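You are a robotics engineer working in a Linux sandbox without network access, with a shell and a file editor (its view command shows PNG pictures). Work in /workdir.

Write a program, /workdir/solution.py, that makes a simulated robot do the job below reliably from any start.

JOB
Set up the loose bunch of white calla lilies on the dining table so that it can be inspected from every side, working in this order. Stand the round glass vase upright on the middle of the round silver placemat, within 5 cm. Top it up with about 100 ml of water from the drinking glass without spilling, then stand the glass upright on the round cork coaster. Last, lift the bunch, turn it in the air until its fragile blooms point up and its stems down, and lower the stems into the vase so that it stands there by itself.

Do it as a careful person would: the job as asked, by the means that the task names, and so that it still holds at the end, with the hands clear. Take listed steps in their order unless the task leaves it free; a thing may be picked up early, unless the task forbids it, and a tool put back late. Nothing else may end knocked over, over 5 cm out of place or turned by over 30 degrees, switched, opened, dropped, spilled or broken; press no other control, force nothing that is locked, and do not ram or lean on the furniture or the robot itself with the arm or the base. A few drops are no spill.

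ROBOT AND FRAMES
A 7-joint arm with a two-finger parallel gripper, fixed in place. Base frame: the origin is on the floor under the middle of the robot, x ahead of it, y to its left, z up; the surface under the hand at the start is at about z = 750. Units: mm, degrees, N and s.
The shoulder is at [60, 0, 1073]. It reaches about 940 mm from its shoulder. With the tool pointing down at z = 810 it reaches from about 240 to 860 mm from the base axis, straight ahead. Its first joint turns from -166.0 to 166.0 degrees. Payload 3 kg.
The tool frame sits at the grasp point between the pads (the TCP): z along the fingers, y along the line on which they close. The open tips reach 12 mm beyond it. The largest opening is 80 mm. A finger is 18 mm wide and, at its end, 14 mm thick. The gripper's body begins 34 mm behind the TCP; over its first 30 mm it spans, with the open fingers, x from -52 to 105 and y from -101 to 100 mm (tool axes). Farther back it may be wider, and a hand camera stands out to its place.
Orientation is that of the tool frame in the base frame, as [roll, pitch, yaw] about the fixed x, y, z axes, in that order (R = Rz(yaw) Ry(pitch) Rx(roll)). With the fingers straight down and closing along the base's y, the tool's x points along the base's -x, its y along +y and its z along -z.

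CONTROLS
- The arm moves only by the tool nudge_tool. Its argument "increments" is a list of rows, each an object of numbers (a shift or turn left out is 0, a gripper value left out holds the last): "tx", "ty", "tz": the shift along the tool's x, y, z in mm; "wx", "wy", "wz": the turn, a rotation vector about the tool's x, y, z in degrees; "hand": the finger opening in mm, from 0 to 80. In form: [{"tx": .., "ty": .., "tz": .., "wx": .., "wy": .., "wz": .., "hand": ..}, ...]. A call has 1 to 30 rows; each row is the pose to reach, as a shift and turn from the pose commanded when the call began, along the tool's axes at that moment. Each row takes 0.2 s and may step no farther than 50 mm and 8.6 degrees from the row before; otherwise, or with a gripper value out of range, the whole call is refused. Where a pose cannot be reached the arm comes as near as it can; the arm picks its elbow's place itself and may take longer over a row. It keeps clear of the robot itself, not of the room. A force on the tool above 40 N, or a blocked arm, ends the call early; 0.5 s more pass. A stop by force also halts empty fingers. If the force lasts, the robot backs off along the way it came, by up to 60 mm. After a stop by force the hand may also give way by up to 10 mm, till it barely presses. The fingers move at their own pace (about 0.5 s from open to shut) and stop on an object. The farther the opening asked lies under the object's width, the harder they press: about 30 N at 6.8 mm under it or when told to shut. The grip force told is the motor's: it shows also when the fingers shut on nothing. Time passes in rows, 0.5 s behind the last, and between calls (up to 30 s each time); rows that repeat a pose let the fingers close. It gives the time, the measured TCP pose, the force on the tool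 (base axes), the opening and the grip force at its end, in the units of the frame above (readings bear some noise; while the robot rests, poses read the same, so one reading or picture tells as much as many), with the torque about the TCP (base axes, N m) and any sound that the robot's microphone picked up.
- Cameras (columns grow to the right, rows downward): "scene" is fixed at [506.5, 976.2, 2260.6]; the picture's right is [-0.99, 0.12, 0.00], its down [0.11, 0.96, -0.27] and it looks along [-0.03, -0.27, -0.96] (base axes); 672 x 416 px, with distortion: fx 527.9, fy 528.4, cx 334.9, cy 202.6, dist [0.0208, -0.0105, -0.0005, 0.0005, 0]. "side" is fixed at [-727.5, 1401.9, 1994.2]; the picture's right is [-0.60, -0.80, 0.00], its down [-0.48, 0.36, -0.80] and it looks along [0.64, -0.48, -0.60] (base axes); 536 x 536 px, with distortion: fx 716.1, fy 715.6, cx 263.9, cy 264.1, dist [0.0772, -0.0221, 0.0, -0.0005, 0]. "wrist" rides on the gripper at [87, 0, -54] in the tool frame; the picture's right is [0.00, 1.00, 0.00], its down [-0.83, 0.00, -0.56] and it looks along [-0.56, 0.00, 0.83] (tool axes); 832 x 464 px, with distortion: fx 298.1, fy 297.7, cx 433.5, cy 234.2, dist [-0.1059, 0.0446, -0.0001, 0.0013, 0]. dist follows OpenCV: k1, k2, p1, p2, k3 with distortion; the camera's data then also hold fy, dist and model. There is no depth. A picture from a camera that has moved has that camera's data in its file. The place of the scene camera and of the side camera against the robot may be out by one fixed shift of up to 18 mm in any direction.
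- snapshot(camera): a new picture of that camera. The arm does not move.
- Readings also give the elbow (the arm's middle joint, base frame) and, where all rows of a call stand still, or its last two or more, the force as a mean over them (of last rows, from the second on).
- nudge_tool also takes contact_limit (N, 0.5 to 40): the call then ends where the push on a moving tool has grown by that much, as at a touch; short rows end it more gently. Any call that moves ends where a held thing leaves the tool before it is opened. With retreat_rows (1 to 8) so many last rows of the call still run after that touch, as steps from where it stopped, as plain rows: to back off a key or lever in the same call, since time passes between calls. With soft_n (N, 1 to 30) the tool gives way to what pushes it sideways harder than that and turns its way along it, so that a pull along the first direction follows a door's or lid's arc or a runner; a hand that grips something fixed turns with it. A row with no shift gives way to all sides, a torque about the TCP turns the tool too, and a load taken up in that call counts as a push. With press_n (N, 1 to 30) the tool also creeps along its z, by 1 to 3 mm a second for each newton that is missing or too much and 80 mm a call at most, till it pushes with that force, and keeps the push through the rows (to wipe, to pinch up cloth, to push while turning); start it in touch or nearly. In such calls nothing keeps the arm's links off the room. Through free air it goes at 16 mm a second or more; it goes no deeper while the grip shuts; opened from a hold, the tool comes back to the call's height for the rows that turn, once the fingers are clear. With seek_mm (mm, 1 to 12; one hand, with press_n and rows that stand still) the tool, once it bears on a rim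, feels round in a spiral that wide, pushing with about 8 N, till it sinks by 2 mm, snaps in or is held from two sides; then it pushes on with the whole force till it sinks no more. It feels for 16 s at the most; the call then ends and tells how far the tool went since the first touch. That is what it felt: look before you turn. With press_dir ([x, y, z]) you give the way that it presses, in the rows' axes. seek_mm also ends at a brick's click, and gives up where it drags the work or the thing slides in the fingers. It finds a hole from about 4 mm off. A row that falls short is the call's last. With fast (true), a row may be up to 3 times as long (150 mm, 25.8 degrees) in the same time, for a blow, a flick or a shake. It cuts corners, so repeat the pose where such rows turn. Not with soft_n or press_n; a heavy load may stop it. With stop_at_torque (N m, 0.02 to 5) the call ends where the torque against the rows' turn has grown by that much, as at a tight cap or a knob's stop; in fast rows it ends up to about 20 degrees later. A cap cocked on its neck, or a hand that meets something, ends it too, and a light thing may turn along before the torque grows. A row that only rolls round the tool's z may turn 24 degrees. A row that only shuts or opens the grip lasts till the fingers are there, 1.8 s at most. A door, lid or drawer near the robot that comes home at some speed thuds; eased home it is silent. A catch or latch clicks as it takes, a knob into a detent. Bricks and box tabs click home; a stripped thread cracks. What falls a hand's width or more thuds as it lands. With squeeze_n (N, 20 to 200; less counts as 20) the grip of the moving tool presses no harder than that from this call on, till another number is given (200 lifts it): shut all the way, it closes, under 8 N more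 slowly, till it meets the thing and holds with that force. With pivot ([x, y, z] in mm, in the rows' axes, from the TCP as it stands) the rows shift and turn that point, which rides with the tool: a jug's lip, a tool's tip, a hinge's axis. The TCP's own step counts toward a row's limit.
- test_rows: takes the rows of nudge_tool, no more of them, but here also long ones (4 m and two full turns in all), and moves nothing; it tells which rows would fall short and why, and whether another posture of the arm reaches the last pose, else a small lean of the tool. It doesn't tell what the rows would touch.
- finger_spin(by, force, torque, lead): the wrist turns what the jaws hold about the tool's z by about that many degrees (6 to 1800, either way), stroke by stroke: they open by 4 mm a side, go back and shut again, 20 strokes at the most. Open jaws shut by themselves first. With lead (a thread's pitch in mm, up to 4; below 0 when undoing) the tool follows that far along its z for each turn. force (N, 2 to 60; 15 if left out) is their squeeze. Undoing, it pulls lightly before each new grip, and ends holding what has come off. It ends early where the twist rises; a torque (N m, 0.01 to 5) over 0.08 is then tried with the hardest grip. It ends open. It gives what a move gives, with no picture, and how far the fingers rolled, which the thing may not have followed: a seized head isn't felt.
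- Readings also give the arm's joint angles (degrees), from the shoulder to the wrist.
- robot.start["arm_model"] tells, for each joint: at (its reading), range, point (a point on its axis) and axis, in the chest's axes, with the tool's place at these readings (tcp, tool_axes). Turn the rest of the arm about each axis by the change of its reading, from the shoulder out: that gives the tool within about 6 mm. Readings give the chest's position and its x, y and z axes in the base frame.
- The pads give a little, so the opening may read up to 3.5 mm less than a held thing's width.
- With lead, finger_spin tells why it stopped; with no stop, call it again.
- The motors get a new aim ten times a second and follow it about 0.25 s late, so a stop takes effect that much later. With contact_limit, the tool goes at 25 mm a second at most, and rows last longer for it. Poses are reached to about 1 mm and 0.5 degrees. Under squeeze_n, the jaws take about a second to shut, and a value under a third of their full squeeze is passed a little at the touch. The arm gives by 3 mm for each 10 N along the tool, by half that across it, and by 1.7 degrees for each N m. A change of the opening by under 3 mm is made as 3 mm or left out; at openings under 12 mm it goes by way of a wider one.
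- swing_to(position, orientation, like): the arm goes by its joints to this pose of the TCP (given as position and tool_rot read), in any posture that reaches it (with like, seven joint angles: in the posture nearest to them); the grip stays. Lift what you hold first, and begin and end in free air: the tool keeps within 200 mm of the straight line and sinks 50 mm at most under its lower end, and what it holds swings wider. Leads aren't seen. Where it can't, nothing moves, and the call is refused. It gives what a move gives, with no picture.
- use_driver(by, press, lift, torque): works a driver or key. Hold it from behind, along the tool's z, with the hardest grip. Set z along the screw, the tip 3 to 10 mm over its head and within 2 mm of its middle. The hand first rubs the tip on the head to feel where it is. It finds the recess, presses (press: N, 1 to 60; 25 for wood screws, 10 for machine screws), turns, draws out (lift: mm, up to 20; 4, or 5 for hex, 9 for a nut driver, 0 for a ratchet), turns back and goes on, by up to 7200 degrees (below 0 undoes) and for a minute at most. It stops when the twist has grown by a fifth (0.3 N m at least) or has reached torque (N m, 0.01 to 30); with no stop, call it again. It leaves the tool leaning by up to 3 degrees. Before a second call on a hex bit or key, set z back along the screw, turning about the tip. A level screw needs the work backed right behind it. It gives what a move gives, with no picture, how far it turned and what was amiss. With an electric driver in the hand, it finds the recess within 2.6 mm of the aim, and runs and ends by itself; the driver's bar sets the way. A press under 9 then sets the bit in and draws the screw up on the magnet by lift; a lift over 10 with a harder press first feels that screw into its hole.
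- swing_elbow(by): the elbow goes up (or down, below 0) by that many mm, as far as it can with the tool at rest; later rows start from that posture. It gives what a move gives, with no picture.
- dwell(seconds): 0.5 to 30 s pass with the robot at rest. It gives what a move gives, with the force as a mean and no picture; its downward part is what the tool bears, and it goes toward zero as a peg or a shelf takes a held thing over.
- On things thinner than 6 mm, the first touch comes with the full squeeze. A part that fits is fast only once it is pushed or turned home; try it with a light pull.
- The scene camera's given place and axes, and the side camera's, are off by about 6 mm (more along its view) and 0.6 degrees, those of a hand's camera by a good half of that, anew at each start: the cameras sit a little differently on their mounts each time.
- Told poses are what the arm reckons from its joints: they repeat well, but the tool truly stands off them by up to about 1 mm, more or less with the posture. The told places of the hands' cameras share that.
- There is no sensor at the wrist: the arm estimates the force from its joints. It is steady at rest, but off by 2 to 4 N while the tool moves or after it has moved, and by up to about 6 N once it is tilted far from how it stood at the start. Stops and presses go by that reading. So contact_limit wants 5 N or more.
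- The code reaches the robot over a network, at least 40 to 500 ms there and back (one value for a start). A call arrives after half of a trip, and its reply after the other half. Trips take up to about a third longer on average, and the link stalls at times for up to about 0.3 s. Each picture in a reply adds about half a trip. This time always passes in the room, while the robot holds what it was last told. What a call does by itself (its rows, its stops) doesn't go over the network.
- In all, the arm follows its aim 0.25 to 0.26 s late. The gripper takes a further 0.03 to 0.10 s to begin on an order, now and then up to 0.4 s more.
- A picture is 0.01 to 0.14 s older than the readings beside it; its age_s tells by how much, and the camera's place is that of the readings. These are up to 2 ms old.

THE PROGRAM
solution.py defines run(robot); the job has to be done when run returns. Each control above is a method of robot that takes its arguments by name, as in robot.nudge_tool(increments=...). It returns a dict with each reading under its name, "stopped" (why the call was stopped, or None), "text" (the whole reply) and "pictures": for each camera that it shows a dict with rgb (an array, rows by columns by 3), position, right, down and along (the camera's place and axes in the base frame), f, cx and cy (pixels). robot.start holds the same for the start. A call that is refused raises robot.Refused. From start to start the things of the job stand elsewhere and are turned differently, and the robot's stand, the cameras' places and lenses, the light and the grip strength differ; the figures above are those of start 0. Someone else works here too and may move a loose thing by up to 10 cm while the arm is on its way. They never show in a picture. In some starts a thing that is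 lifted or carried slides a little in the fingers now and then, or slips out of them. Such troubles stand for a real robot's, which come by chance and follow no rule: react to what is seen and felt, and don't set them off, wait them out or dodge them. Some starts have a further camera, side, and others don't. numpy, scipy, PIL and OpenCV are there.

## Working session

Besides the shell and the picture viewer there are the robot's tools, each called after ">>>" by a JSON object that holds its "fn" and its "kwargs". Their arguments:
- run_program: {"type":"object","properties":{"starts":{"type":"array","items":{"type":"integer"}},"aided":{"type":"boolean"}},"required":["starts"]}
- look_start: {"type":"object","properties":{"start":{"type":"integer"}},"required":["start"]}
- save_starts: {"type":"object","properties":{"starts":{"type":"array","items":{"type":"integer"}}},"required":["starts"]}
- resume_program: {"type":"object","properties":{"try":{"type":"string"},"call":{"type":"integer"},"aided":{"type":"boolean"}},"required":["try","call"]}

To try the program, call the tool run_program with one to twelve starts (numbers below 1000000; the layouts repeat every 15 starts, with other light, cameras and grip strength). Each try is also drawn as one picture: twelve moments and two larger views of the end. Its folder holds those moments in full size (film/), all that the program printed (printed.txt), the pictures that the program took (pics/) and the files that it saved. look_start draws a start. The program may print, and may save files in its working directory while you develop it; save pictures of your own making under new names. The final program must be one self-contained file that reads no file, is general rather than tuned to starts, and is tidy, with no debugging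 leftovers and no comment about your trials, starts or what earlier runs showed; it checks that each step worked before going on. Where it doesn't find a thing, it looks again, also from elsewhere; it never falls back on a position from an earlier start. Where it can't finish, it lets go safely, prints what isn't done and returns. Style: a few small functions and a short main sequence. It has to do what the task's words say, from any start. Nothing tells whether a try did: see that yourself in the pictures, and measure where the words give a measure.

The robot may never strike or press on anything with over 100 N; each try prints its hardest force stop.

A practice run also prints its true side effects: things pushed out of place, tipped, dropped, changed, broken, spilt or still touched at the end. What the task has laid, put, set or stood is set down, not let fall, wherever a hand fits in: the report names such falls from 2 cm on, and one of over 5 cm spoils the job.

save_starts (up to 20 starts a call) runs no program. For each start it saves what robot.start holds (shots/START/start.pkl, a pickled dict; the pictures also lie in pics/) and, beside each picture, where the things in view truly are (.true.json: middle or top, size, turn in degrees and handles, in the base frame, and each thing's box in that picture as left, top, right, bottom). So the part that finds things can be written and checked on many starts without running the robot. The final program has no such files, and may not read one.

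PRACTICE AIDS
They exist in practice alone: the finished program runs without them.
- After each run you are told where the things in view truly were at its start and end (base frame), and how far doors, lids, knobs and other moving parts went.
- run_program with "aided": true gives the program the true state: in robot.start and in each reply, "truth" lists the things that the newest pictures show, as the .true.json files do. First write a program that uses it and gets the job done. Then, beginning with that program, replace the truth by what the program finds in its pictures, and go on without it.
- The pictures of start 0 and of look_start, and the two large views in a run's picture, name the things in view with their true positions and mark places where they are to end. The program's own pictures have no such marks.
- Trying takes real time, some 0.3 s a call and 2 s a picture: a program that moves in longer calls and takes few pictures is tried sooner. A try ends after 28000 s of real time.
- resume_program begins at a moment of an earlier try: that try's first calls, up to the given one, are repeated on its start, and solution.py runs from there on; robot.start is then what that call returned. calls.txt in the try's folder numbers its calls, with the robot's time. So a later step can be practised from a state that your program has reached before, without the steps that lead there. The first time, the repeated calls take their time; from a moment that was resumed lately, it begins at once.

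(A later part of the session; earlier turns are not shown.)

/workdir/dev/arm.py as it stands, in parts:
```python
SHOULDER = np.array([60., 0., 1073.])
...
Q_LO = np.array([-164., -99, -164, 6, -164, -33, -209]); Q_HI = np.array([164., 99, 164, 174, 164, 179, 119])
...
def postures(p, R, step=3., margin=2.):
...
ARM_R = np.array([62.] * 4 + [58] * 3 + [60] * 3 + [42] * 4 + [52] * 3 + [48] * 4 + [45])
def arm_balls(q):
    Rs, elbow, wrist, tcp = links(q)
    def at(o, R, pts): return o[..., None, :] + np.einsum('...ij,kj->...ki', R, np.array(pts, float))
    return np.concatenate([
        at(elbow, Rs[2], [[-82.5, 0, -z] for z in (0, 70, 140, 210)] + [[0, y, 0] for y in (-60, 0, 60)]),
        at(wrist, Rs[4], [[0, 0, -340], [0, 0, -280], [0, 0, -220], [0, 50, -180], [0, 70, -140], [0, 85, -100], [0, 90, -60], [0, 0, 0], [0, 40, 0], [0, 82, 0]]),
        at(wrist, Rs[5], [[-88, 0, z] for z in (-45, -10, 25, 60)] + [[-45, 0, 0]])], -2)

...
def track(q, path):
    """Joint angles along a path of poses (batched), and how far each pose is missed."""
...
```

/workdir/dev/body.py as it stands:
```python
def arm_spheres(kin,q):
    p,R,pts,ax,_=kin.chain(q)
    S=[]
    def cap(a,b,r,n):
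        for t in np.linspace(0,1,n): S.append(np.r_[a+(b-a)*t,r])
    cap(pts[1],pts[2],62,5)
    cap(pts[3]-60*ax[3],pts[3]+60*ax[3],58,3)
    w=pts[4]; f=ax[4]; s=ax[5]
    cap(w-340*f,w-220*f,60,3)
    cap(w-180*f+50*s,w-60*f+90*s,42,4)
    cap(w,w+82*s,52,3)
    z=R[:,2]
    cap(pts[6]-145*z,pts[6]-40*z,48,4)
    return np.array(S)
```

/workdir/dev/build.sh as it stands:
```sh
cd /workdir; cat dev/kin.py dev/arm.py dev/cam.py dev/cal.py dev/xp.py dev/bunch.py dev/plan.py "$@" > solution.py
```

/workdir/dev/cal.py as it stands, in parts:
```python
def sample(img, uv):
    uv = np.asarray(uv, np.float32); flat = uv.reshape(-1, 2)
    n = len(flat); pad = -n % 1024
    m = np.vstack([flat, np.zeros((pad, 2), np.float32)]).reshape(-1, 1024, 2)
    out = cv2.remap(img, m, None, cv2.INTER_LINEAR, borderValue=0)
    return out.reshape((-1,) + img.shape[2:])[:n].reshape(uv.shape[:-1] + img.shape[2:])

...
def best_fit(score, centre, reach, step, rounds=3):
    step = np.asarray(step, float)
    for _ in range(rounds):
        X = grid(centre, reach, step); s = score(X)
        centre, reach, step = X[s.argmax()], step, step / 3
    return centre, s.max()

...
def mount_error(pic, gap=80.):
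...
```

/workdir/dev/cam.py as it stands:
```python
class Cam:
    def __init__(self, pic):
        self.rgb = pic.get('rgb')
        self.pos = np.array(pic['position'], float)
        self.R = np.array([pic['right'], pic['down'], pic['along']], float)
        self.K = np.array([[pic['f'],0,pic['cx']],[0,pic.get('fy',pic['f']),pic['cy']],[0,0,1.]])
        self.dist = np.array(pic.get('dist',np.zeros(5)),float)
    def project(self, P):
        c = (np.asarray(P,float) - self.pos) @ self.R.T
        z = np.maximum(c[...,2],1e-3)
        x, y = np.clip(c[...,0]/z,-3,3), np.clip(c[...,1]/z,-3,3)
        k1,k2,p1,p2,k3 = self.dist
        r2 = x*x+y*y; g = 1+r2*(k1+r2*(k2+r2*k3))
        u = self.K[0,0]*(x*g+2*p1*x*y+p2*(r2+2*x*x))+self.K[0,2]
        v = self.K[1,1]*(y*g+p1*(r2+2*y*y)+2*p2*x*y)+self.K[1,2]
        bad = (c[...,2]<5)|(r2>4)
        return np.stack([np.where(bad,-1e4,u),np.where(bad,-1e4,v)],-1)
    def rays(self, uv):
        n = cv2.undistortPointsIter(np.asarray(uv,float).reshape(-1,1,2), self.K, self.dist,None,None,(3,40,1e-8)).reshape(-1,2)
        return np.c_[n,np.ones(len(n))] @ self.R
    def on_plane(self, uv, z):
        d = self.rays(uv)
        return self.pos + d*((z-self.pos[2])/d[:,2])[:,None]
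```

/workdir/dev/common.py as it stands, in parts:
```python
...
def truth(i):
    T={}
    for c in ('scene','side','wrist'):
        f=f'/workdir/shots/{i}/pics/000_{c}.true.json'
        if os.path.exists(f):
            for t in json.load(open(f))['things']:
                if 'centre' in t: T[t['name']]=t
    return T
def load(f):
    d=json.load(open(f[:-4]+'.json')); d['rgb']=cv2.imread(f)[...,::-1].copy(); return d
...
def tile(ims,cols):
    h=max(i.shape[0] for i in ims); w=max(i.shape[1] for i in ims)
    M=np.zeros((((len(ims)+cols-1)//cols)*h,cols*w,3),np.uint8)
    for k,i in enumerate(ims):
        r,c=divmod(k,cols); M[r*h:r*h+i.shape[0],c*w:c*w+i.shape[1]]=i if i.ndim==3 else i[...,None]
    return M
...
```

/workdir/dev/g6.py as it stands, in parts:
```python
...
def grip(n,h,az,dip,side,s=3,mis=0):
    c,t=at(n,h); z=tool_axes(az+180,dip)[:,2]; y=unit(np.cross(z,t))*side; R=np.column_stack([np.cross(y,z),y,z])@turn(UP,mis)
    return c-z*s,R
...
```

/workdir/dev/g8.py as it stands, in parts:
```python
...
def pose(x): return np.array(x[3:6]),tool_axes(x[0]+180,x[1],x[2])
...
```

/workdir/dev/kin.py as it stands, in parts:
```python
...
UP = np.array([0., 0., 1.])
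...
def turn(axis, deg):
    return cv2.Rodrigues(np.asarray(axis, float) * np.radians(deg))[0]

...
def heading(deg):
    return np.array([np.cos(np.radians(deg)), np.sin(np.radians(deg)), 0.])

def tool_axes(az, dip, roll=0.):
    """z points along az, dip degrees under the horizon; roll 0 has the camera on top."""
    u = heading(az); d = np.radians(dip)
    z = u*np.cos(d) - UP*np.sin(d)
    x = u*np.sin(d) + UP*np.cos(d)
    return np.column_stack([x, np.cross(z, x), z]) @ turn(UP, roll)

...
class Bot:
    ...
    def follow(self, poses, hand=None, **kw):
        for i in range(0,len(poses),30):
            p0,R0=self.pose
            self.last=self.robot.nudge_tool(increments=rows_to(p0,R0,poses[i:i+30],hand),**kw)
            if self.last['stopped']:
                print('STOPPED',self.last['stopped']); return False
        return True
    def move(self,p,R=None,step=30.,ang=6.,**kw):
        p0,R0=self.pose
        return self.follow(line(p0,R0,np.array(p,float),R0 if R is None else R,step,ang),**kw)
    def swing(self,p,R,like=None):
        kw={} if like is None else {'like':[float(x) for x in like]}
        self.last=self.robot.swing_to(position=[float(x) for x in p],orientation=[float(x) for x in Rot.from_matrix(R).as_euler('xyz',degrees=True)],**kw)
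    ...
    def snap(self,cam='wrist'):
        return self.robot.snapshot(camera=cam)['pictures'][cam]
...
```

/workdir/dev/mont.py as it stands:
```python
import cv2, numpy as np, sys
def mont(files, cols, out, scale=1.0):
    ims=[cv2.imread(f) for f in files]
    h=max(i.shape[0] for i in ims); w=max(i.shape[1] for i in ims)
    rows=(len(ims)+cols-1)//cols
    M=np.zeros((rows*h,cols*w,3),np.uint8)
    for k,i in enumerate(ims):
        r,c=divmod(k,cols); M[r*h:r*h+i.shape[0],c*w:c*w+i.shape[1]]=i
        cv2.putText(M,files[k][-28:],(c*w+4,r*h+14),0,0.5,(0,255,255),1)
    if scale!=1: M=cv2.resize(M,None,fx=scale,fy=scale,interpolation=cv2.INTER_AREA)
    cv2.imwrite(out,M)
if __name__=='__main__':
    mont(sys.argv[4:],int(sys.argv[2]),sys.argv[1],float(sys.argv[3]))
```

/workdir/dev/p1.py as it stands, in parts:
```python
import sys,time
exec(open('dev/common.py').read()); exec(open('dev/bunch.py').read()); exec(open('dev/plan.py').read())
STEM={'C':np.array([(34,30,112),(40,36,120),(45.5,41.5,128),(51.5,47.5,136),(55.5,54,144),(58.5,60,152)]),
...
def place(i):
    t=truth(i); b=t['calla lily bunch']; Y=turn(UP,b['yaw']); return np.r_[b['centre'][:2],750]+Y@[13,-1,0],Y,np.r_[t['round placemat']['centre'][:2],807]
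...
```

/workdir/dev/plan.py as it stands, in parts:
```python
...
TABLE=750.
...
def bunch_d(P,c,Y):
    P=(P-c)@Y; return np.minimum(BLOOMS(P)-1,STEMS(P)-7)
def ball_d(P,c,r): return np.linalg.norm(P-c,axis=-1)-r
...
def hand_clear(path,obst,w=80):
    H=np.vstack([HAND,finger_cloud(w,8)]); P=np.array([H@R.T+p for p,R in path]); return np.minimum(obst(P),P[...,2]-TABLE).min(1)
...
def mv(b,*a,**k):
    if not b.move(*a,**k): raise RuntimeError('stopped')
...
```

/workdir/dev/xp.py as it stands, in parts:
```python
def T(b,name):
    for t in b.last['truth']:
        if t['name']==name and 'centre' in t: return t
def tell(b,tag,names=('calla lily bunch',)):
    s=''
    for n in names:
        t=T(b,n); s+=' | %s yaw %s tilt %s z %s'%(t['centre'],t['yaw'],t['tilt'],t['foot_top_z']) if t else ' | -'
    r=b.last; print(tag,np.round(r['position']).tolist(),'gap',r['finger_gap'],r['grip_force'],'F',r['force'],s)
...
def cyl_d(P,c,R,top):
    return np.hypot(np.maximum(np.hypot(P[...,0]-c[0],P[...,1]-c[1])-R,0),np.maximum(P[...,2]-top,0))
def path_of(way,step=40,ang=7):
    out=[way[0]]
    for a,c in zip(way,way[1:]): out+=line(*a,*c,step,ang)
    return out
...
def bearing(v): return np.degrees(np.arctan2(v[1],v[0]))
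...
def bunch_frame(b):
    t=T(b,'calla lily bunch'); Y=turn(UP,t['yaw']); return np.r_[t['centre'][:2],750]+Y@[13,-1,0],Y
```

View /workdir/dev/m.png

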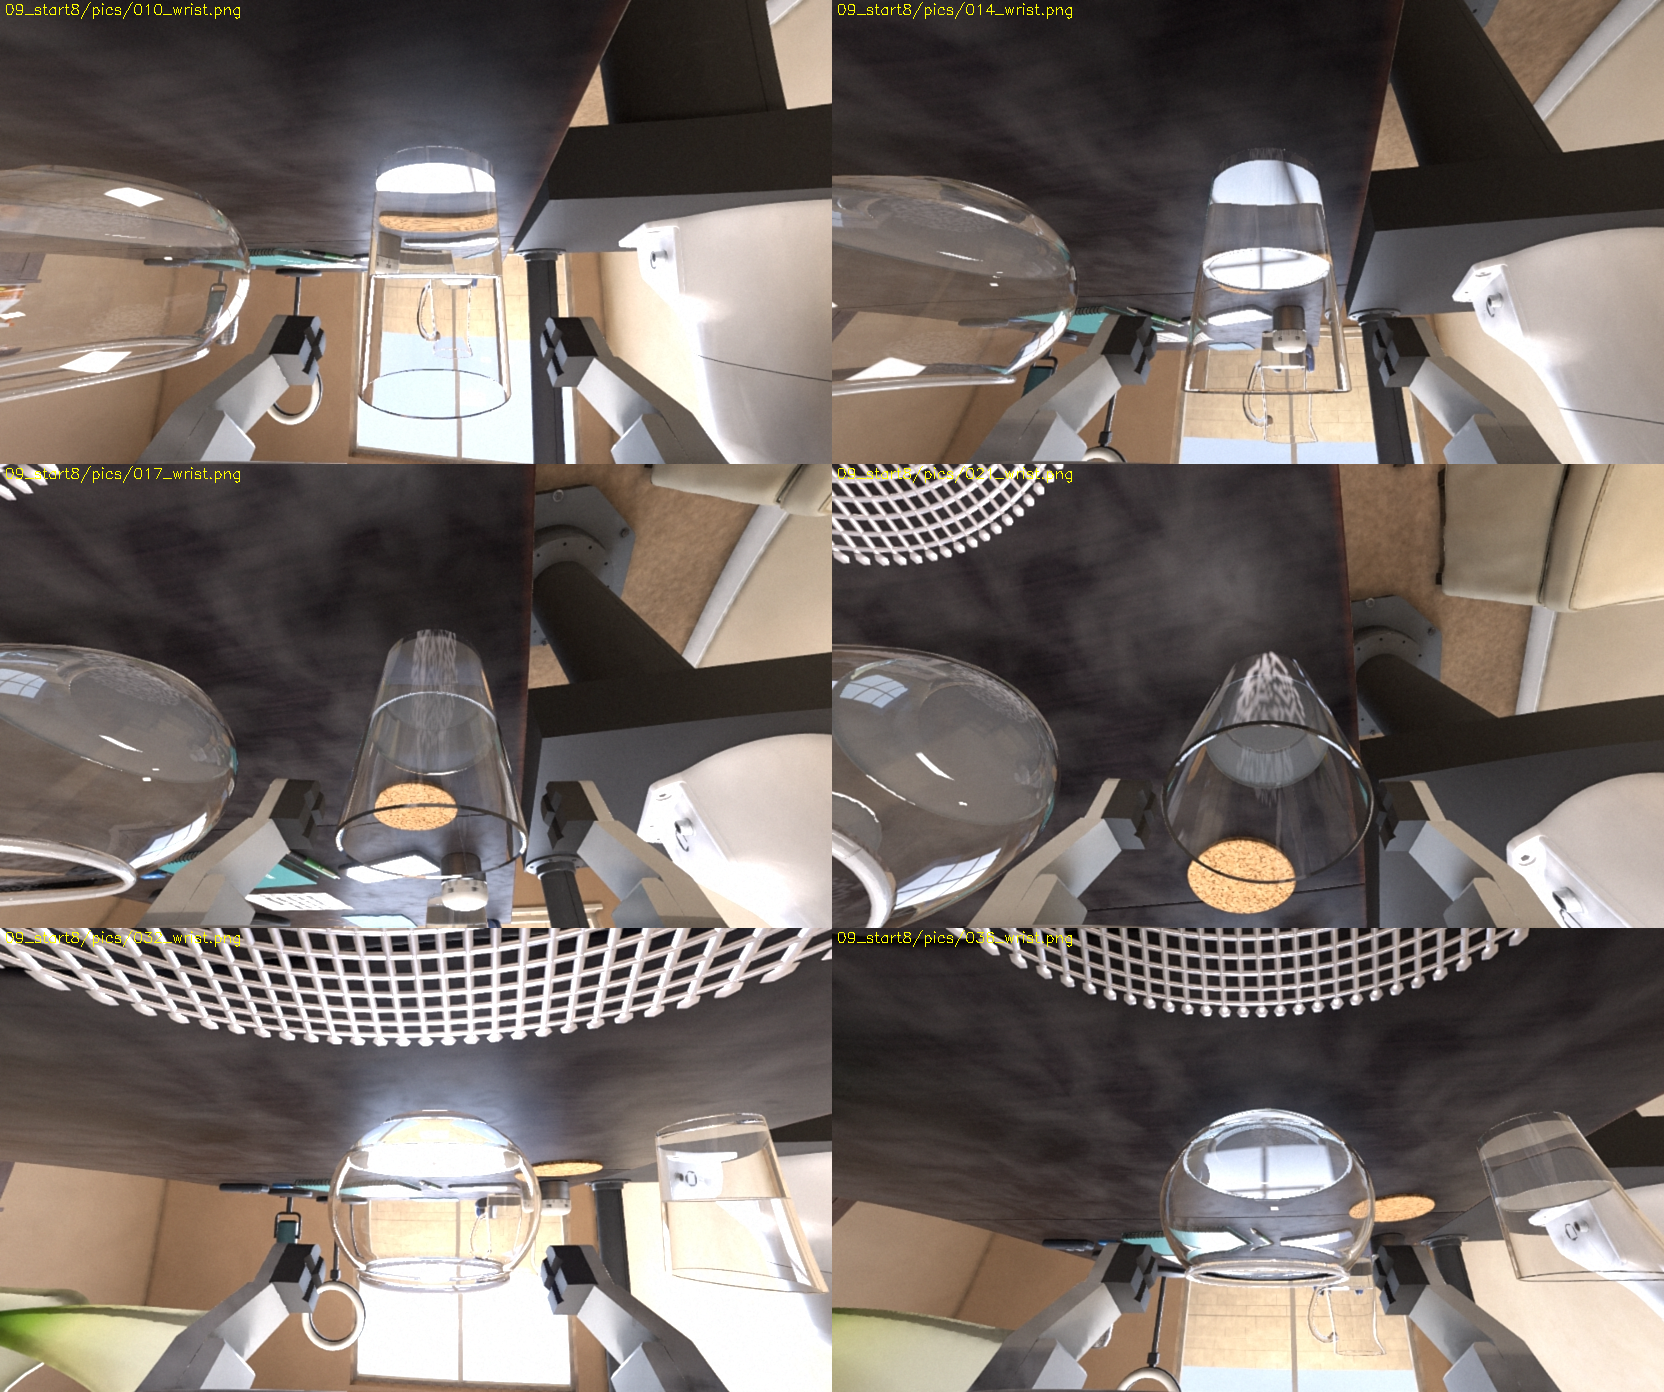

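```bash
cd /workdir; cat > dev/glass.py <<'EOF'
GRIP_H, GRIP_DIP, LIP = 55., 12., np.array([35.3, 0., 110.])
def holding(foot, az, tilt=0., back=0.):
    G = turn(UP, az) @ turn([0, 1, 0], tilt)
    return foot + G @ [-5 - back, 0, GRIP_H + 1 + 0.2 * back], G @ tool_axes(0, GRIP_DIP)
def pouring(vase, az, tilt):
    lip = vase - 18 * heading(az) + UP * (122 + 36 / np.tan(np.radians(max(tilt, 24))))
    return holding(lip - turn(UP, az) @ turn([0, 1, 0], tilt) @ LIP - heading(az) * max(24 - tilt, 0) * 3.5, az, tilt)
def raised(pose, dz): return pose[0] + UP * dz, pose[1]
def way_off(foot, az):
    return [holding(foot, az), holding(foot, az, back=55), raised(holding(foot, az, back=75), 60), raised(holding(foot, az, back=75), 260)]
def base_d(P): return np.hypot(np.maximum(np.hypot(P[..., 0] - 60, P[..., 1]) - 85, 0), np.maximum(P[..., 2] - 1150, 0))
def margins(Q0, way, obst, w=80, skip=0):
    path = path_of(way, 45, 10)
    Q, E = track(Q0, path); B = arm_balls(Q)
    d = np.minimum(B[..., 2] - TABLE, obst(B)) - ARM_R; own = base_d(B[..., 10:, :]) - ARM_R[10:]
    lim = np.minimum(Q - Q_LO, Q_HI - Q).min((1, 2))
    hand = hand_clear(path, lambda P: np.minimum(obst(P), base_d(P) - 20), w).min()
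    return np.minimum(np.minimum(d.min((1, 2)), own.min((1, 2)) - 20), np.minimum(lim * 2, hand + 15)) - 1000 * (E.max(1) > 2), Q
def plan_glass(g, vase, coaster, obst):
    cands = []
    for az in range(0, 360, 15):
        way = way_off(g, az); Q0 = postures(*way[0], step=6)
        if not len(Q0): continue
        s, Q = margins(Q0, way, obst)
        for k in np.argsort(-s):
            if s[k] > 0 and all(c[1] != az or np.abs(c[2] - Q0[k]).max() > 25 for c in cands): cands.append((s[k], az, Q0[k], Q[k, -1]))
    out = []
    for az in sorted({c[1] for c in cands}):
        C = [c for c in cands if c[1] == az]; s0 = np.array([c[0] for c in C]); Q0 = np.array([c[2] for c in C])
        for da in range(-135, 136, 15):
            a = az + da; way = [holding(g, az), raised(holding(g, az), 50)] + [pouring(vase, a, t) for t in (0, 24, 45, 65, 85)]
            s1, Q = margins(Q0, way, obst); s1 = np.minimum(s0, s1)
            if s1.max() > 0: out.append((s1.max(), az, a, C[s1.argmax()], Q[s1.argmax(), -1]))
    res = []
    for s, az, a, c, q in sorted(out, key=lambda o: -o[0])[:25]:
        best = max((min(s, margins(q[None], [pouring(vase, a, t) for t in (85, 45, 0)] + [raised(holding(coaster, e), 50)] + way_off(coaster, e), obst)[0][0]) - 0.01 * abs(e - a), e) for e in range(a - 135, a + 136, 15))
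        res.append((best[0] - 0.01 * abs(a - az), az, a, best[1], c[2], c[3]))
    return sorted(res, key=lambda r: -r[0]), cands
EOF
cat > dev/p4.py <<'EOF'
__name__='x'
exec(open('dev/p1.py').read()); exec(open('dev/xp.py').read()); exec(open('dev/glass.py').read())
for i in map(int,sys.argv[1].split(',')):
    c,Y,m=place(i); t=truth(i); g=np.r_[t['drinking glass']['centre'][:2],750]; co=np.r_[t['cork coaster']['centre'][:2],756]
    W=lambda x,y:c+Y@turn(UP,90)@(np.array([x,y,0])-[398,829,0])
    obst=lambda P:np.minimum(np.minimum(np.minimum(bunch_d(P,c,Y),ball_d(P,m,76)),cyl_d(P,W(-40,310),30,798)),np.minimum(cyl_d(P,W(-270,370),90,960),cyl_d(P,[-200,170],30,2000)))
    t0=time.time(); res,cands=plan_glass(g,np.r_[m[:2],752],co,obst)
    print(i,'g',g[:2],'bear %.0f'%bearing(g-SHOULDER),'%.0fs'%(time.time()-t0),{az:int(max(x[0] for x in cands if x[1]==az)) for az in sorted({x[1] for x in cands})})
    for r in res[:2]: print('    %.0f'%r[0],r[1:4],r[4].round(),flush=True)
EOF
(python3 dev/p4.py 0,1,2,3,4,5,6 > /tmp/a.txt &  python3 dev/p4.py 7,8,9,10,11,12,13,14 > /tmp/b.txt; wait); cat /tmp/a.txt /tmp/b.txt
```

```text
0 g [178. 259.] bear 66 15s {0: 6, 120: 12, 135: 29, 150: 29, 165: 29, 180: 29, 195: 29, 210: 29, 225: 29, 240: 29, 255: 29, 270: 29, 285: 29, 300: 29, 315: 28, 330: 13}
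    29 (150, 120, 150) [ 73.  37. -38. 147.  71.  99.  -5.]
    29 (165, 120, 150) [ 75.  39. -37. 140.  61. 101.  -5.]
1 g [262. 411.] bear 64 13s {0: 29, 15: 27, 90: 27, 105: 19, 120: 29, 135: 29, 150: 29, 165: 29, 180: 13, 225: 17, 300: 29, 315: 29, 330: 29, 345: 29}
    29 (120, 120, 150) [ 80.  39. -37. 141. 110.  97.  13.]
    29 (0, 0, -45) [  32.   53.   53.  138. -113.  114.  -17.]
2 g [ 44. 427.] bear 92 13s {120: 23, 135: 12, 150: 29, 165: 29, 180: 29, 195: 29, 255: 9, 270: 29, 285: 29, 300: 29, 315: 29, 330: 29, 345: 4}
    29 (150, 120, 165) [ 76.  30.  -9. 144.  97.  82.   7.]
    29 (330, 360, 315) [ 81.  53.  33. 104. -55. 115.  -5.]
3 g [257. 369.] bear 62 13s {0: 24, 15: 8, 90: 20, 105: 10, 120: 29, 135: 29, 150: 29, 165: 29, 180: 16, 225: 22, 285: 29, 300: 29, 315: 29, 330: 29, 345: 29}
    29 (120, 120, 165) [-11.  40.  42. 145.  80.  53.   7.]
    29 (135, 120, 150) [ 13.  34.  21. 138.  71.  70.  13.]
4 g [199. 349.] bear 68 11s {0: 26, 15: 12, 120: 13, 135: 29, 150: 29, 165: 29, 180: 25, 225: 19, 285: 16, 300: 29, 315: 29, 330: 29, 345: 29}
    29 (135, 120, 150) [ 12.  31.  24. 147.  75.  67.   7.]
    29 (345, 360, 330) [ 64.  38.  31. 137. -77.  98.  -5.]
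5 g [ 354. -152.] bear -27 11s {30: 20, 45: 29, 60: 29, 75: 29, 90: 20, 135: 20, 195: 12, 210: 29, 225: 29, 240: 29, 255: 29, 270: 26}
    29 (45, 30, 90) [-39.  30. -20. 149.  79.  88.   1.]
    29 (255, 270, 195) [ 56.  40. -44. 149. -49.  56. -17.]
6 g [264. 275.] bear 53 11s {105: 10, 120: 29, 135: 29, 150: 29, 165: 29, 180: 29, 195: 20, 240: 29, 285: 29, 300: 29, 315: 29, 330: 29, 345: 29}
    30 (120, 120, 135) [ 44.  30. -22. 150.  85.  89.   1.]
    29 (135, 120, 135) [ 62.  38. -37. 142.  77. 100.   1.]
7 g [ 58. 333.] bear 90 13s {150: 20, 165: 29, 180: 29, 195: 29, 210: 29, 225: 17, 255: 1, 270: 29, 285: 29, 300: 29, 315: 29, 330: 22}
    29 (315, 360, 315) [ 97.  40.  10. 119. -31. 100.  -5.]
    29 (165, 105, 150) [ 85.  32. -26. 147.  78.  92.   1.]
8 g [254. 293.] bear 56 13s {0: 9, 105: 4, 120: 29, 135: 29, 150: 29, 165: 29, 180: 29, 195: 4, 240: 28, 285: 29, 300: 29, 315: 29, 330: 29, 345: 29}
    29 (135, 120, 165) [ 76.  44. -46. 142.  85. 108.   1.]
    29 (150, 120, 165) [ 69.  42. -39. 134.  70. 105.   1.]
9 g [259. 362.] bear 61 13s {0: 29, 15: 5, 90: 20, 105: 10, 120: 29, 135: 29, 150: 29, 165: 29, 180: 13, 225: 20, 285: 2, 300: 29, 315: 29, 330: 29, 345: 29}
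    29 (0, 0, -30) [  33.   47.   51.  145. -109.  111.  -11.]
    29 (120, 120, 150) [-10.  39.  41. 146.  80.  54.   7.]
10 g [ 326. -155.] bear -30 13s {30: 23, 45: 29, 60: 29, 75: 29, 90: 29, 135: 3, 150: 2, 195: 19, 210: 29, 225: 29, 240: 29, 255: 29, 270: 13}
    29 (45, 30, 75) [-58.  28.  -7. 150.  71.  82.   1.]
    29 (255, 270, 225) [ 50.  35. -39. 153. -55.  59. -11.]
11 g [356. 308.] bear 46 12s {0: 9, 75: 23, 90: 14, 105: 29, 120: 29, 135: 29, 150: 29, 165: 29, 180: 29, 240: 24, 300: 29, 315: 29, 330: 29, 345: 29}
    29 (120, 120, 150) [  6.  34.  13. 136.  73.  74.  13.]
    29 (105, 105, 150) [ 22.  30.  -2. 143.  94.  78.   7.]
12 g [944. -27.] bear -2 1s {15: 29, 30: 23, 315: 22, 330: 17, 345: 29}
13 g [114. 465.] bear 83 11s {0: 5, 30: 8, 45: 8, 105: 20, 120: 18, 135: 29, 150: 29, 165: 29, 180: 29, 195: 29, 300: 29, 315: 29, 330: 29, 345: 29}
    29 (330, 360, 330) [ 92.  49.  12. 102. -52. 104. -17.]
    29 (345, 360, 330) [ 49.  78.  65. 111. -99. 140. -11.]
14 g [151. 372.] bear 76 11s {0: 29, 15: 25, 105: 9, 120: 2, 135: 29, 150: 29, 165: 29, 180: 4, 225: 29, 285: 7, 300: 29, 315: 29, 330: 29, 345: 29}
    29 (0, 0, -30) [ 48.  52.  53. 140. -94. 117.  -5.]
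    29 (345, 360, 330) [ 68.  42.  35. 131. -73. 103.  -5.]
```

```bash
cd /workdir; cat > dev/e15.py <<'EOF'
def run(robot):
    b=Bot(robot); b.last['truth']=robot.snapshot(camera='scene')['truth']
    c,Y=bunch_frame(b); m=np.array(T(b,'glass vase')['centre']); g=np.r_[T(b,'drinking glass')['centre'][:2],750]; co=np.r_[T(b,'cork coaster')['centre'][:2],756]
    W=lambda x,y:c+Y@turn(UP,90)@(np.array([x,y,0])-[398,829,0])
    obst=lambda P:np.minimum(np.minimum(np.minimum(bunch_d(P,c,Y),ball_d(P,m,76)),cyl_d(P,W(-40,310),30,798)),np.minimum(cyl_d(P,W(-270,370),90,960),cyl_d(P,[-200,170],30,2000)))
    v=np.r_[m[:2],752]; res,_=plan_glass(g,v,co,obst); s,az,a,e,q0,q1=res[0]; print(res[0])
    G=('drinking glass',); way=way_off(g,az)
    b.grip(80,2); b.swing(*way[-1],q1); print(np.abs(b.q-q1).max())
    b.snap(); mv(b,*raised(way[2],80)); b.snap(); mv(b,*way[2]); b.snap(); mv(b,*way[1]); b.snap(); mv(b,*way[0],step=10); tell(b,'at',G); b.snap()
    b.grip(0,3); tell(b,'grip',G); b.snap()
    mv(b,*raised(way[0],50),step=8); tell(b,'lift',G)
    mv(b,*pouring(v,a,0),step=12,ang=3); tell(b,'carry',G); b.snap()
    t0=0
    for t in (24,40,50,55,60,65,70):
        b.follow([pouring(v,a,x) for x in np.arange(t0+1,t+.1,1 if t>40 else 2)]+[pouring(v,a,t)]); t0=t
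        b.snap(); b.last=robot.dwell(seconds=2); tell(b,'tilt %d'%t,G); print(b.last['moment'],b.last['text'][-200:] if t==65 else '')
        if t>55: b.snap()
    b.follow([pouring(v,a,x) for x in np.arange(t0,-.1,-2.5)]); tell(b,'back',G); b.snap()
    way=way_off(co,e); mv(b,*raised(way[0],50),step=12,ang=3); b.snap(); mv(b,*raised(way[0],6),step=8); b.move(*raised(way[0],-3),step=2,contact_limit=6); tell(b,'down',G)
    b.grip(80,3); tell(b,'open',G); mv(b,*way[1],step=10); b.snap(); mv(b,*way[2]); b.snap(); mv(b,*way[3]); tell(b,'end',G)
EOF
sh dev/build.sh dev/glass.py dev/e15.py
```

```text
(no output)
```

>>> {"fn": "resume_program", "kwargs": {"try": "runs/014_start1", "call": 16, "aided": true}}

```text
start 1: the program ran to its end; ended at 132 s after 55 calls; force stops 0; side effects: none; picture: runs/020_start1/film.png
truly, at the start (base frame, mm): glass vase middle [260.0, 550.0, 805.0], turned -90.0 degrees; round placemat middle [566.0, 534.0, 751.0], turned -90.0 degrees; drinking glass middle [262.0, 411.0, 805.0], turned 7.0 degrees; cork coaster middle [93.0, 424.0, 753.0], turned 134.0 degrees; calla lily bunch middle [349.0, 892.0, 903.0], turned -90.0 degrees; glass vase top [260.0, 550.0, 757.0], turned -90.0 degrees
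truly, at the end (base frame, mm): glass vase middle [565.0, 535.0, 806.0], turned -90.0 degrees; round placemat middle [566.0, 534.0, 751.0], turned -90.0 degrees; drinking glass middle [92.0, 424.0, 811.0], turned 37.0 degrees; cork coaster middle [93.0, 424.0, 753.0], turned 134.0 degrees; calla lily bunch middle [349.0, 892.0, 903.0], turned -90.0 degrees; glass vase top [565.0, 535.0, 759.0], turned -90.0 degrees; dial middle [-90.0, 360.0, 798.0], turned to 0.0 degrees (shut 0.0, open 355.0); kitchen timer middle [-90.0, 360.0, 767.0], turned 180.0 degrees; mobile phone middle [-100.0, 475.0, 754.0], turned -159.0 degrees
truly, parts that move: escape key slides from 0 (shut) to 2 (open) mm: -0 at the start, -0 to -0 on the way, -0 at the end; laptop lid turns from 0 (shut) to 105 (open) degrees: 101.5 at the start, 101.5 to 101.5 on the way, 101.5 at the end; grave key slides from 0 (shut) to 2 (open) mm: -0 at the start, -0 to -0 on the way, -0 at the end; dim key slides from 0 (shut) to 2 (open) mm: -0 at the start, -0 to -0 on the way, -0 at the end; tab key slides from 0 (shut) to 2 (open) mm: -0 at the start, -0 to -0 on the way, -0 at the end; 1 key slides from 0 (shut) to 2 (open) mm: -0 at the start, -0 to -0 on the way, -0 at the end; caps lock key slides from 0 (shut) to 2 (open) mm: -0 at the start, -0 to -0 on the way, -0 at the end; bright key slides from 0 (shut) to 2 (open) mm: -0 at the start, -0 to -0 on the way, -0 at the end
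1.40125936,
       109.87189529,  97.03977687,  13.        ]), array([ 83.65070492, -28.3417696 , -52.25264402, 152.97343377,
        67.77447363,  63.04545158,  50.2332078 ]))
1.7454515835717856
at [264.0, 406.0, 806.0] gap 79.9 0.1 F [-0.9, 0.3, -2.1]  | [262.0, 411.0, 805.0] yaw 7.0 tilt 0 z [750.0, 860.0]
grip [264.0, 407.0, 806.0] gap 67.3 24.4 F [-0.1, 0.3, -2.1]  | [261.0, 410.0, 805.0] yaw 7.0 tilt 0 z [750.0, 860.0]
lift [264.0, 406.0, 855.0] gap 67.3 24.6 F [-1.5, -0.3, -7.5]  | [261.0, 410.0, 854.0] yaw 7.0 tilt 0 z [799.0, 909.0]
carry [637.0, 412.0, 900.0] gap 67.3 24.9 F [-0.9, 1.8, -6.5]  | [634.0, 416.0, 899.0] yaw 7.0 tilt 1 z [844.0, 955.0]
tilt 24 [603.0, 468.0, 922.0] gap 67.3 25.0 F [-0.3, 0.6, -5.6]  | [601.0, 472.0, 919.0] yaw 9.0 tilt 24 z [850.0, 988.0]
[0.14, 0.28, -0.14] 
tilt 40 [607.0, 463.0, 901.0] gap 67.3 24.5 F [1.1, 1.2, -3.8]  | [605.0, 465.0, 897.0] yaw 12.0 tilt 40 z [825.0, 969.0]
[-0.09, 0.33, -0.06] 
tilt 50 [608.0, 462.0, 901.0] gap 67.3 24.6 F [0.2, 0.9, -3.6]  | [606.0, 464.0, 897.0] yaw 15.0 tilt 49 z [826.0, 968.0]
[0.03, 0.22, -0.03] 
tilt 55 [608.0, 461.0, 901.0] gap 67.3 24.1 F [-0.8, -1.7, -2.9]  | [607.0, 463.0, 897.0] yaw 17.0 tilt 55 z [827.0, 967.0]
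[0.1, 0.01, -0.18] 
tilt 60 [607.0, 461.0, 902.0] gap 67.3 24.8 F [-1.7, -0.6, -3.4]  | [606.0, 463.0, 898.0] yaw 18.0 tilt 59 z [830.0, 966.0]
[0.01, 0.03, -0.15] 
tilt 65 [607.0, 462.0, 905.0] gap 67.3 25.0 F [0.1, -0.6, -3.7]  | [606.0, 463.0, 901.0] yaw 20.0 tilt 64 z [835.0, 966.0]
[0.03, 0.22, -0.03]  25.0
joint angles: [83.5, 68.6, -73.2, 82.5, 78.2, 82.7, 64.8]
elbow: [173.1, 292.0, 1166.1]
chest position: [0.1, -0.0, 1073.2]
chest axes: [[1.0, 0.0, -0.0001], [0.0, 1.0, 0.0], [0.0001, 0.0, 1.0]]
tilt 70 [607.0, 464.0, 906.0] gap 67.0 24.8 F [0.6, -1.9, -4.8]  | [606.0, 464.0, 902.0] yaw 22.0 tilt 70 z [839.0, 964.0]
[0.25, 0.17, -0.02] 
back [636.0, 412.0, 901.0] gap 67.0 25.1 F [1.0, -0.3, -5.3]  | [633.0, 416.0, 900.0] yaw 7.0 tilt 1 z [844.0, 955.0]
STOPPED stopped in row 5: the force on the tool changed by as much as was asked; the commanded pose now lies on the row's line, as far along as the tool got
down [97.0, 422.0, 812.0] gap 67.0 25.0 F [-0.8, 3.2, -1.4]  | [92.0, 424.0, 811.0] yaw 37.0 tilt 0 z [756.0, 866.0]
open [97.0, 422.0, 812.0] gap 79.9 0.1 F [-1.0, 3.2, -2.0]  | [92.0, 424.0, 811.0] yaw 37.0 tilt 0 z [756.0, 866.0]
end [162.0, 384.0, 1088.0] gap 79.9 0.2 F [-1.5, -0.6, -4.1]  | [92.0, 424.0, 811.0] yaw 37.0 tilt 0 z [756.0, 866.0]
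```

```bash
cd /workdir; ls runs/020_start1/pics | grep png | tr '\n' ' '; python3 dev/mont.py dev/m.png 3 0.75 $(ls runs/020_start1/pics/*wrist.png | sed -n '2,7p;9p;11p;12p;13p;15p;17p')
```

```text
023_scene.png 027_wrist.png 030_wrist.png 032_wrist.png 034_wrist.png 037_wrist.png 039_wrist.png 044_wrist.png 046_wrist.png 050_wrist.png 054_wrist.png 058_wrist.png 062_wrist.png 064_wrist.png 067_wrist.png 069_wrist.png 072_wrist.png 074_wrist.png 077_wrist.png 081_wrist.png 087_wrist.png 089_wrist.png 
```

View /workdir/dev/m.png

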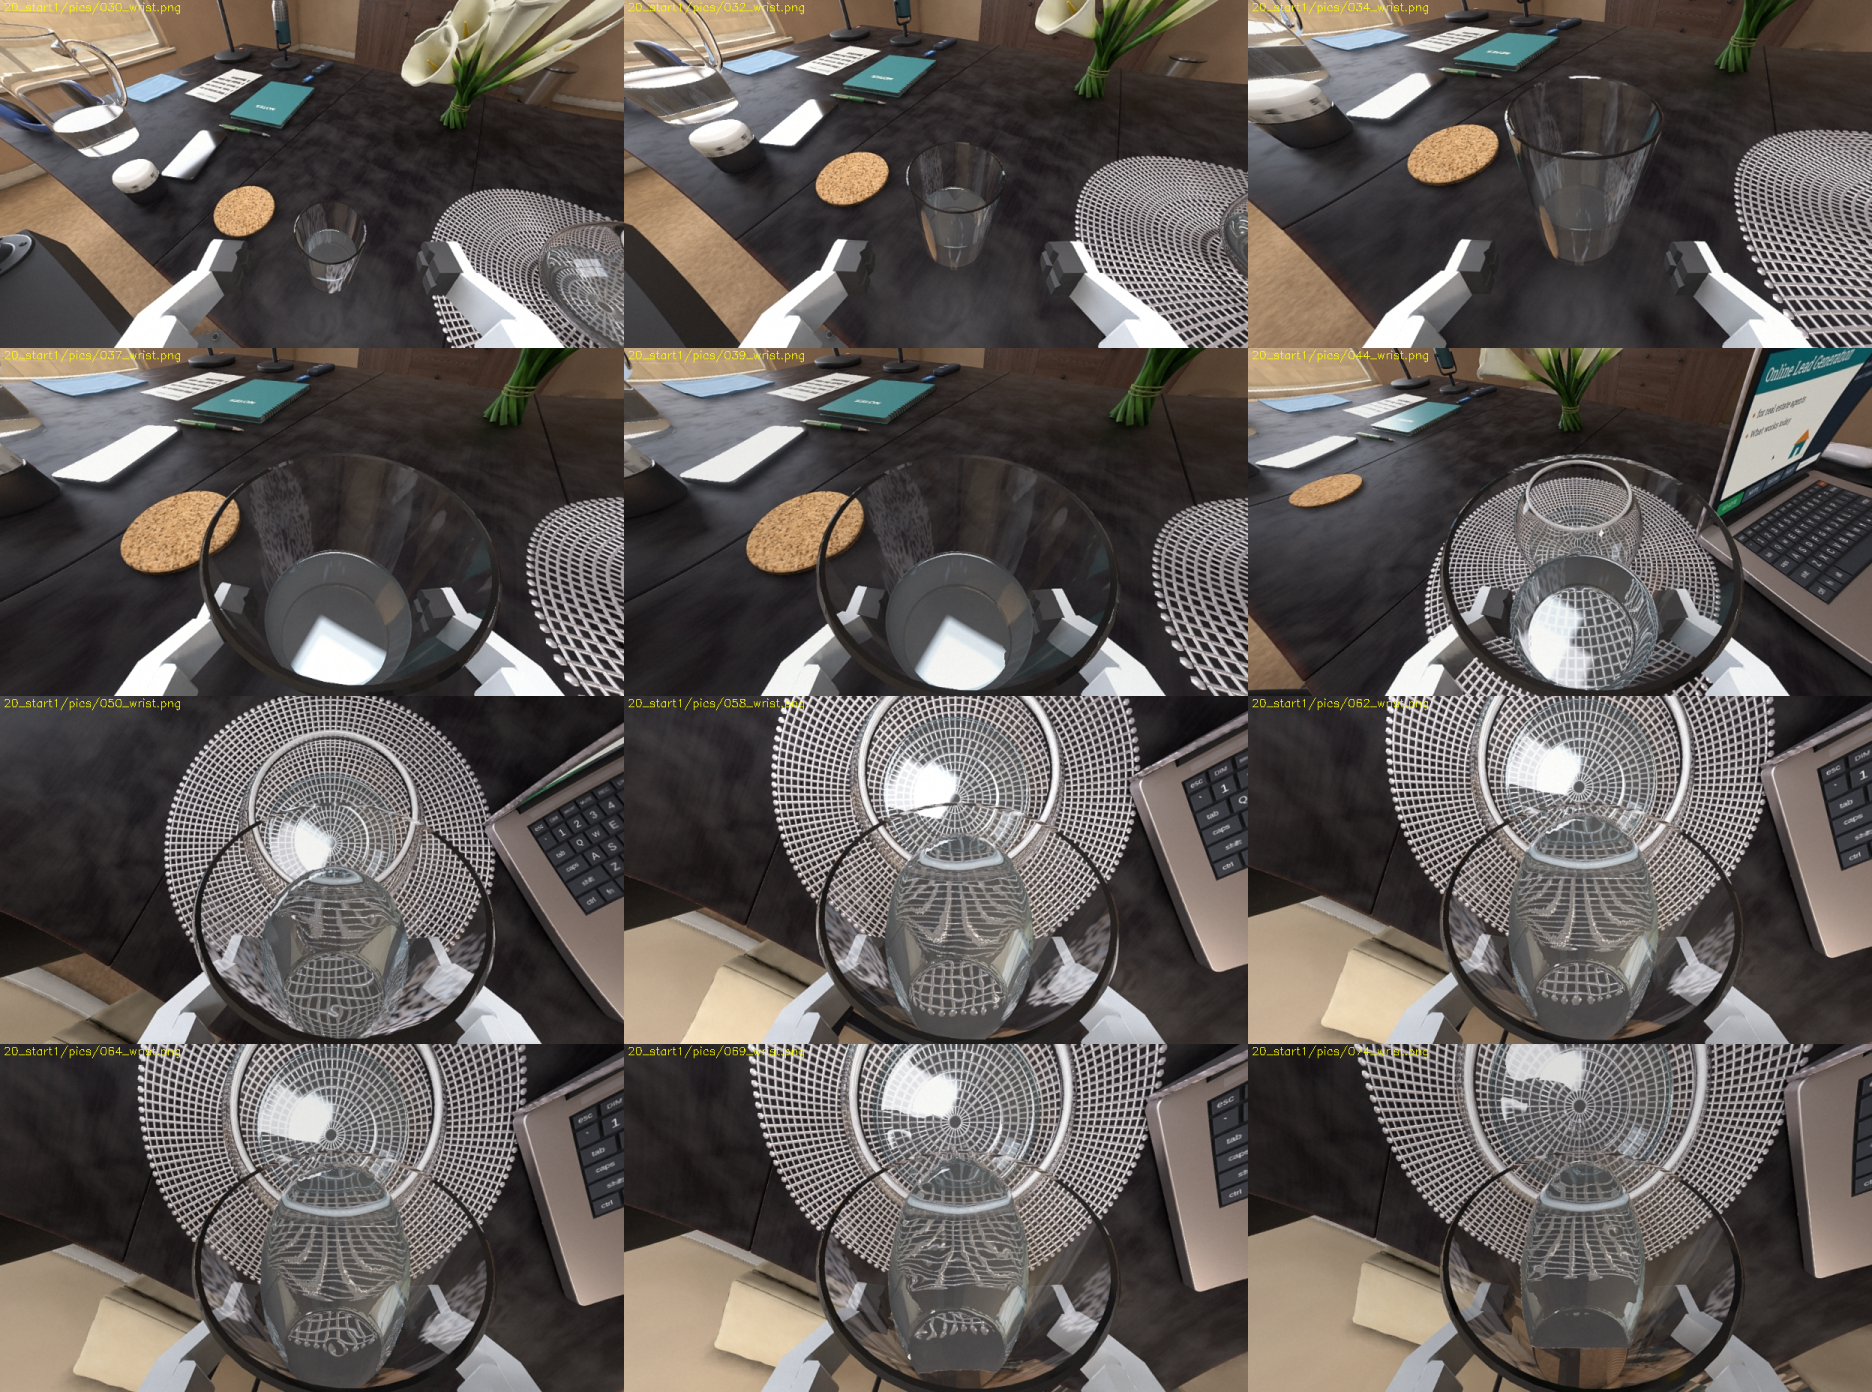

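```bash
cd /workdir; cat > dev/ring.py <<'EOF'
def edge_field(rgb, blur):
    img = cv2.GaussianBlur(np.sqrt(rgb.astype(np.float32) + 8), (0, 0), 0.8)
    gx, gy = cv2.Sobel(img, -1, 1, 0), cv2.Sobel(img, -1, 0, 1)
    xx, yy, xy = (gx * gx).sum(2), (gy * gy).sum(2), (gx * gy).sum(2)
    F = np.dstack([yy - xx, -2 * xy]) / (xx + yy + 6 * np.percentile(xx + yy, 30))[..., None]
    return cv2.GaussianBlur(F.astype(np.float32), (0, 0), blur)
def circle(r, h, n=72):
    a = np.linspace(0, 2 * np.pi, n, endpoint=False); u = np.c_[np.cos(a), np.sin(a), 0 * a]
    return np.asarray(r)[..., None, None] * u + np.asarray(h)[..., None, None] * UP, np.cross(UP, u)
def along(cam, F, P, T):
    uv = cam.project(P); d = cam.project(P + 0.5 * T) - uv; f = sample(F, uv)
    return (f[..., 0] * (d[..., 0] ** 2 - d[..., 1] ** 2) + f[..., 1] * 2 * d[..., 0] * d[..., 1]) / ((d * d).sum(-1) + 1e-9)
EOF
cat > dev/r1.py <<'EOF'
exec(open('dev/common.py').read()); exec(open('dev/ring.py').read())
D='runs/020_start1/pics/'
e=np.median([mount_error(load(D+'%03d_wrist.png'%n))[0] for n in (27,30,32,34,87,89)],0); print(e)
def cam(n):
    c=Cam(load(D+'%03d_wrist.png'%n)); c.pos=c.pos+e@c.R; return c
ims=[]
for ns,g in (((32,34,37),[262,411,750]),((87,89),[92,424,756])):
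    C=[cam(n) for n in ns]; F=[edge_field(c.rgb,0.7) for c in C]
    def sc(X):
        P,T=circle(X[:,3],X[:,2]); P=P+np.c_[X[:,:2],0*X[:,0]+g[2]][:,None]
        return np.mean([along(c,f,P,T).mean(-1) for c,f in zip(C,F)],0)
    for r0 in (35.5,33):
        x,s=best_fit(sc,[g[0],g[1],110,r0],[3,3,3,1.2],[.6,.6,.6,.3],2); print('rim',x.round(1),s.round(2))
    hs=np.arange(100,0,-.5); rs=np.arange(22,38,.25)
    for c,f in zip(C,F):
        X=np.array([[x[0],x[1],h,r] for h in hs for r in rs]); P,T=circle(X[:,3],X[:,2]); S=along(c,f,P+[x[0],x[1],g[2]],T).mean(-1).reshape(len(hs),len(rs))
        k=S.argmax(); print('  water',X[k,2:],S.max().round(2)); ims.append(cv2.resize((np.clip(S,0,1)*255).astype('u1'),None,fx=4,fy=3,interpolation=0))
fs=[cv2.resize(((np.linalg.norm(edge_field(cam(n).rgb,0.7),axis=-1))*255).astype('u1'),None,fx=.77,fy=.77) for n in (30,34,37,87)]
cv2.imwrite('dev/m.png',np.vstack([tile(ims,5)[:,:1280],tile(fs,2)[:,:1280]]))
EOF
python3 dev/r1.py
```

```text
[-4.1  0.5  0.5]
rim [262.2 411.4 109.2  36.4] 0.62
rim [263.2 409.4 111.4  34.4] 0.6
  water [57.5 32.5] 0.48
  water [55.5 31. ] 0.46
  water [59.  30.5] 0.56
rim [ 91.6 424.4 110.2  36. ] 0.66
rim [ 94.6 422.8 112.2  34.5] 0.63
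  water [38.5  30.25] 0.63
  water [40.   30.75] 0.64
```

View /workdir/dev/m.png

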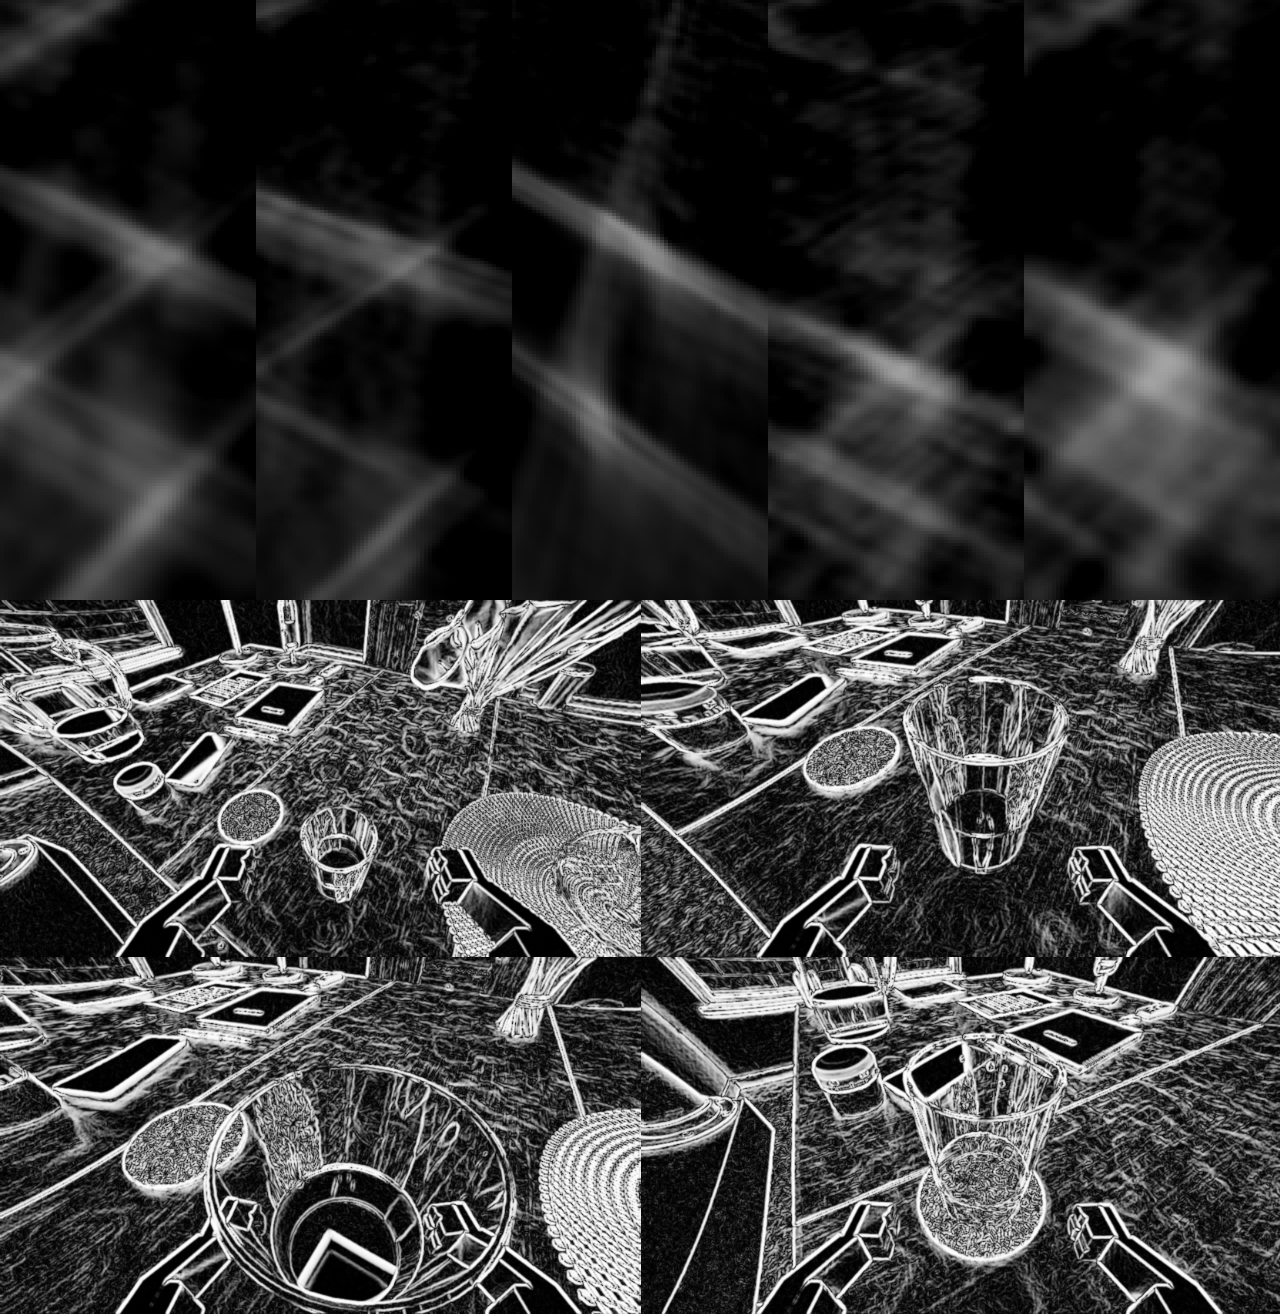

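```bash
cd /workdir; cat > dev/r2.py <<'EOF'
exec(open('dev/common.py').read()); exec(open('dev/ring.py').read())
D='runs/020_start1/pics/'; e=np.array([-4.1,.5,.5])
def cam(n):
    c=Cam(load(D+'%03d_wrist.png'%n)); c.pos=c.pos+e@c.R; return c
def unwrap(c,g,h,r0,r1,s=10):
    P,_=circle(np.arange(r1,r0,-1/s),h,1200); im=sample(c.rgb[...,::-1].copy(),c.project(P+g)); im=(255*(im/255.)**.55).astype('u1')
    for r in range(int(r0)+1,int(r1)):
        y=int((r1-r)*s); im[y,::12]=(0,255,255); cv2.putText(im,str(r),(0,y+3),0,.3,(0,255,0))
    cv2.putText(im,'h%g'%h,(30,12),0,.5,(0,0,255)); return im
g=np.array([262,411,750.]); g2=np.array([92,424,756.])
cv2.imwrite('dev/m.png',np.vstack([unwrap(cam(37),g,110,30,40),unwrap(cam(34),g,110,30,40),unwrap(cam(37),g,57,26,37),unwrap(cam(34),g,57,26,37),unwrap(cam(32),g,57,26,37),unwrap(cam(87),g2,39,25,36),unwrap(cam(89),g2,39,25,36),unwrap(cam(81),g2+[0,0,50],39,25,36),unwrap(cam(87),g2,0,25,36)]))
EOF
python3 dev/r2.py; python3 dev/mont.py dev/m2.png 2 1 runs/020_start1/pics/0{77,81,87,89}_wrist.png
```

```text
(no output)
```

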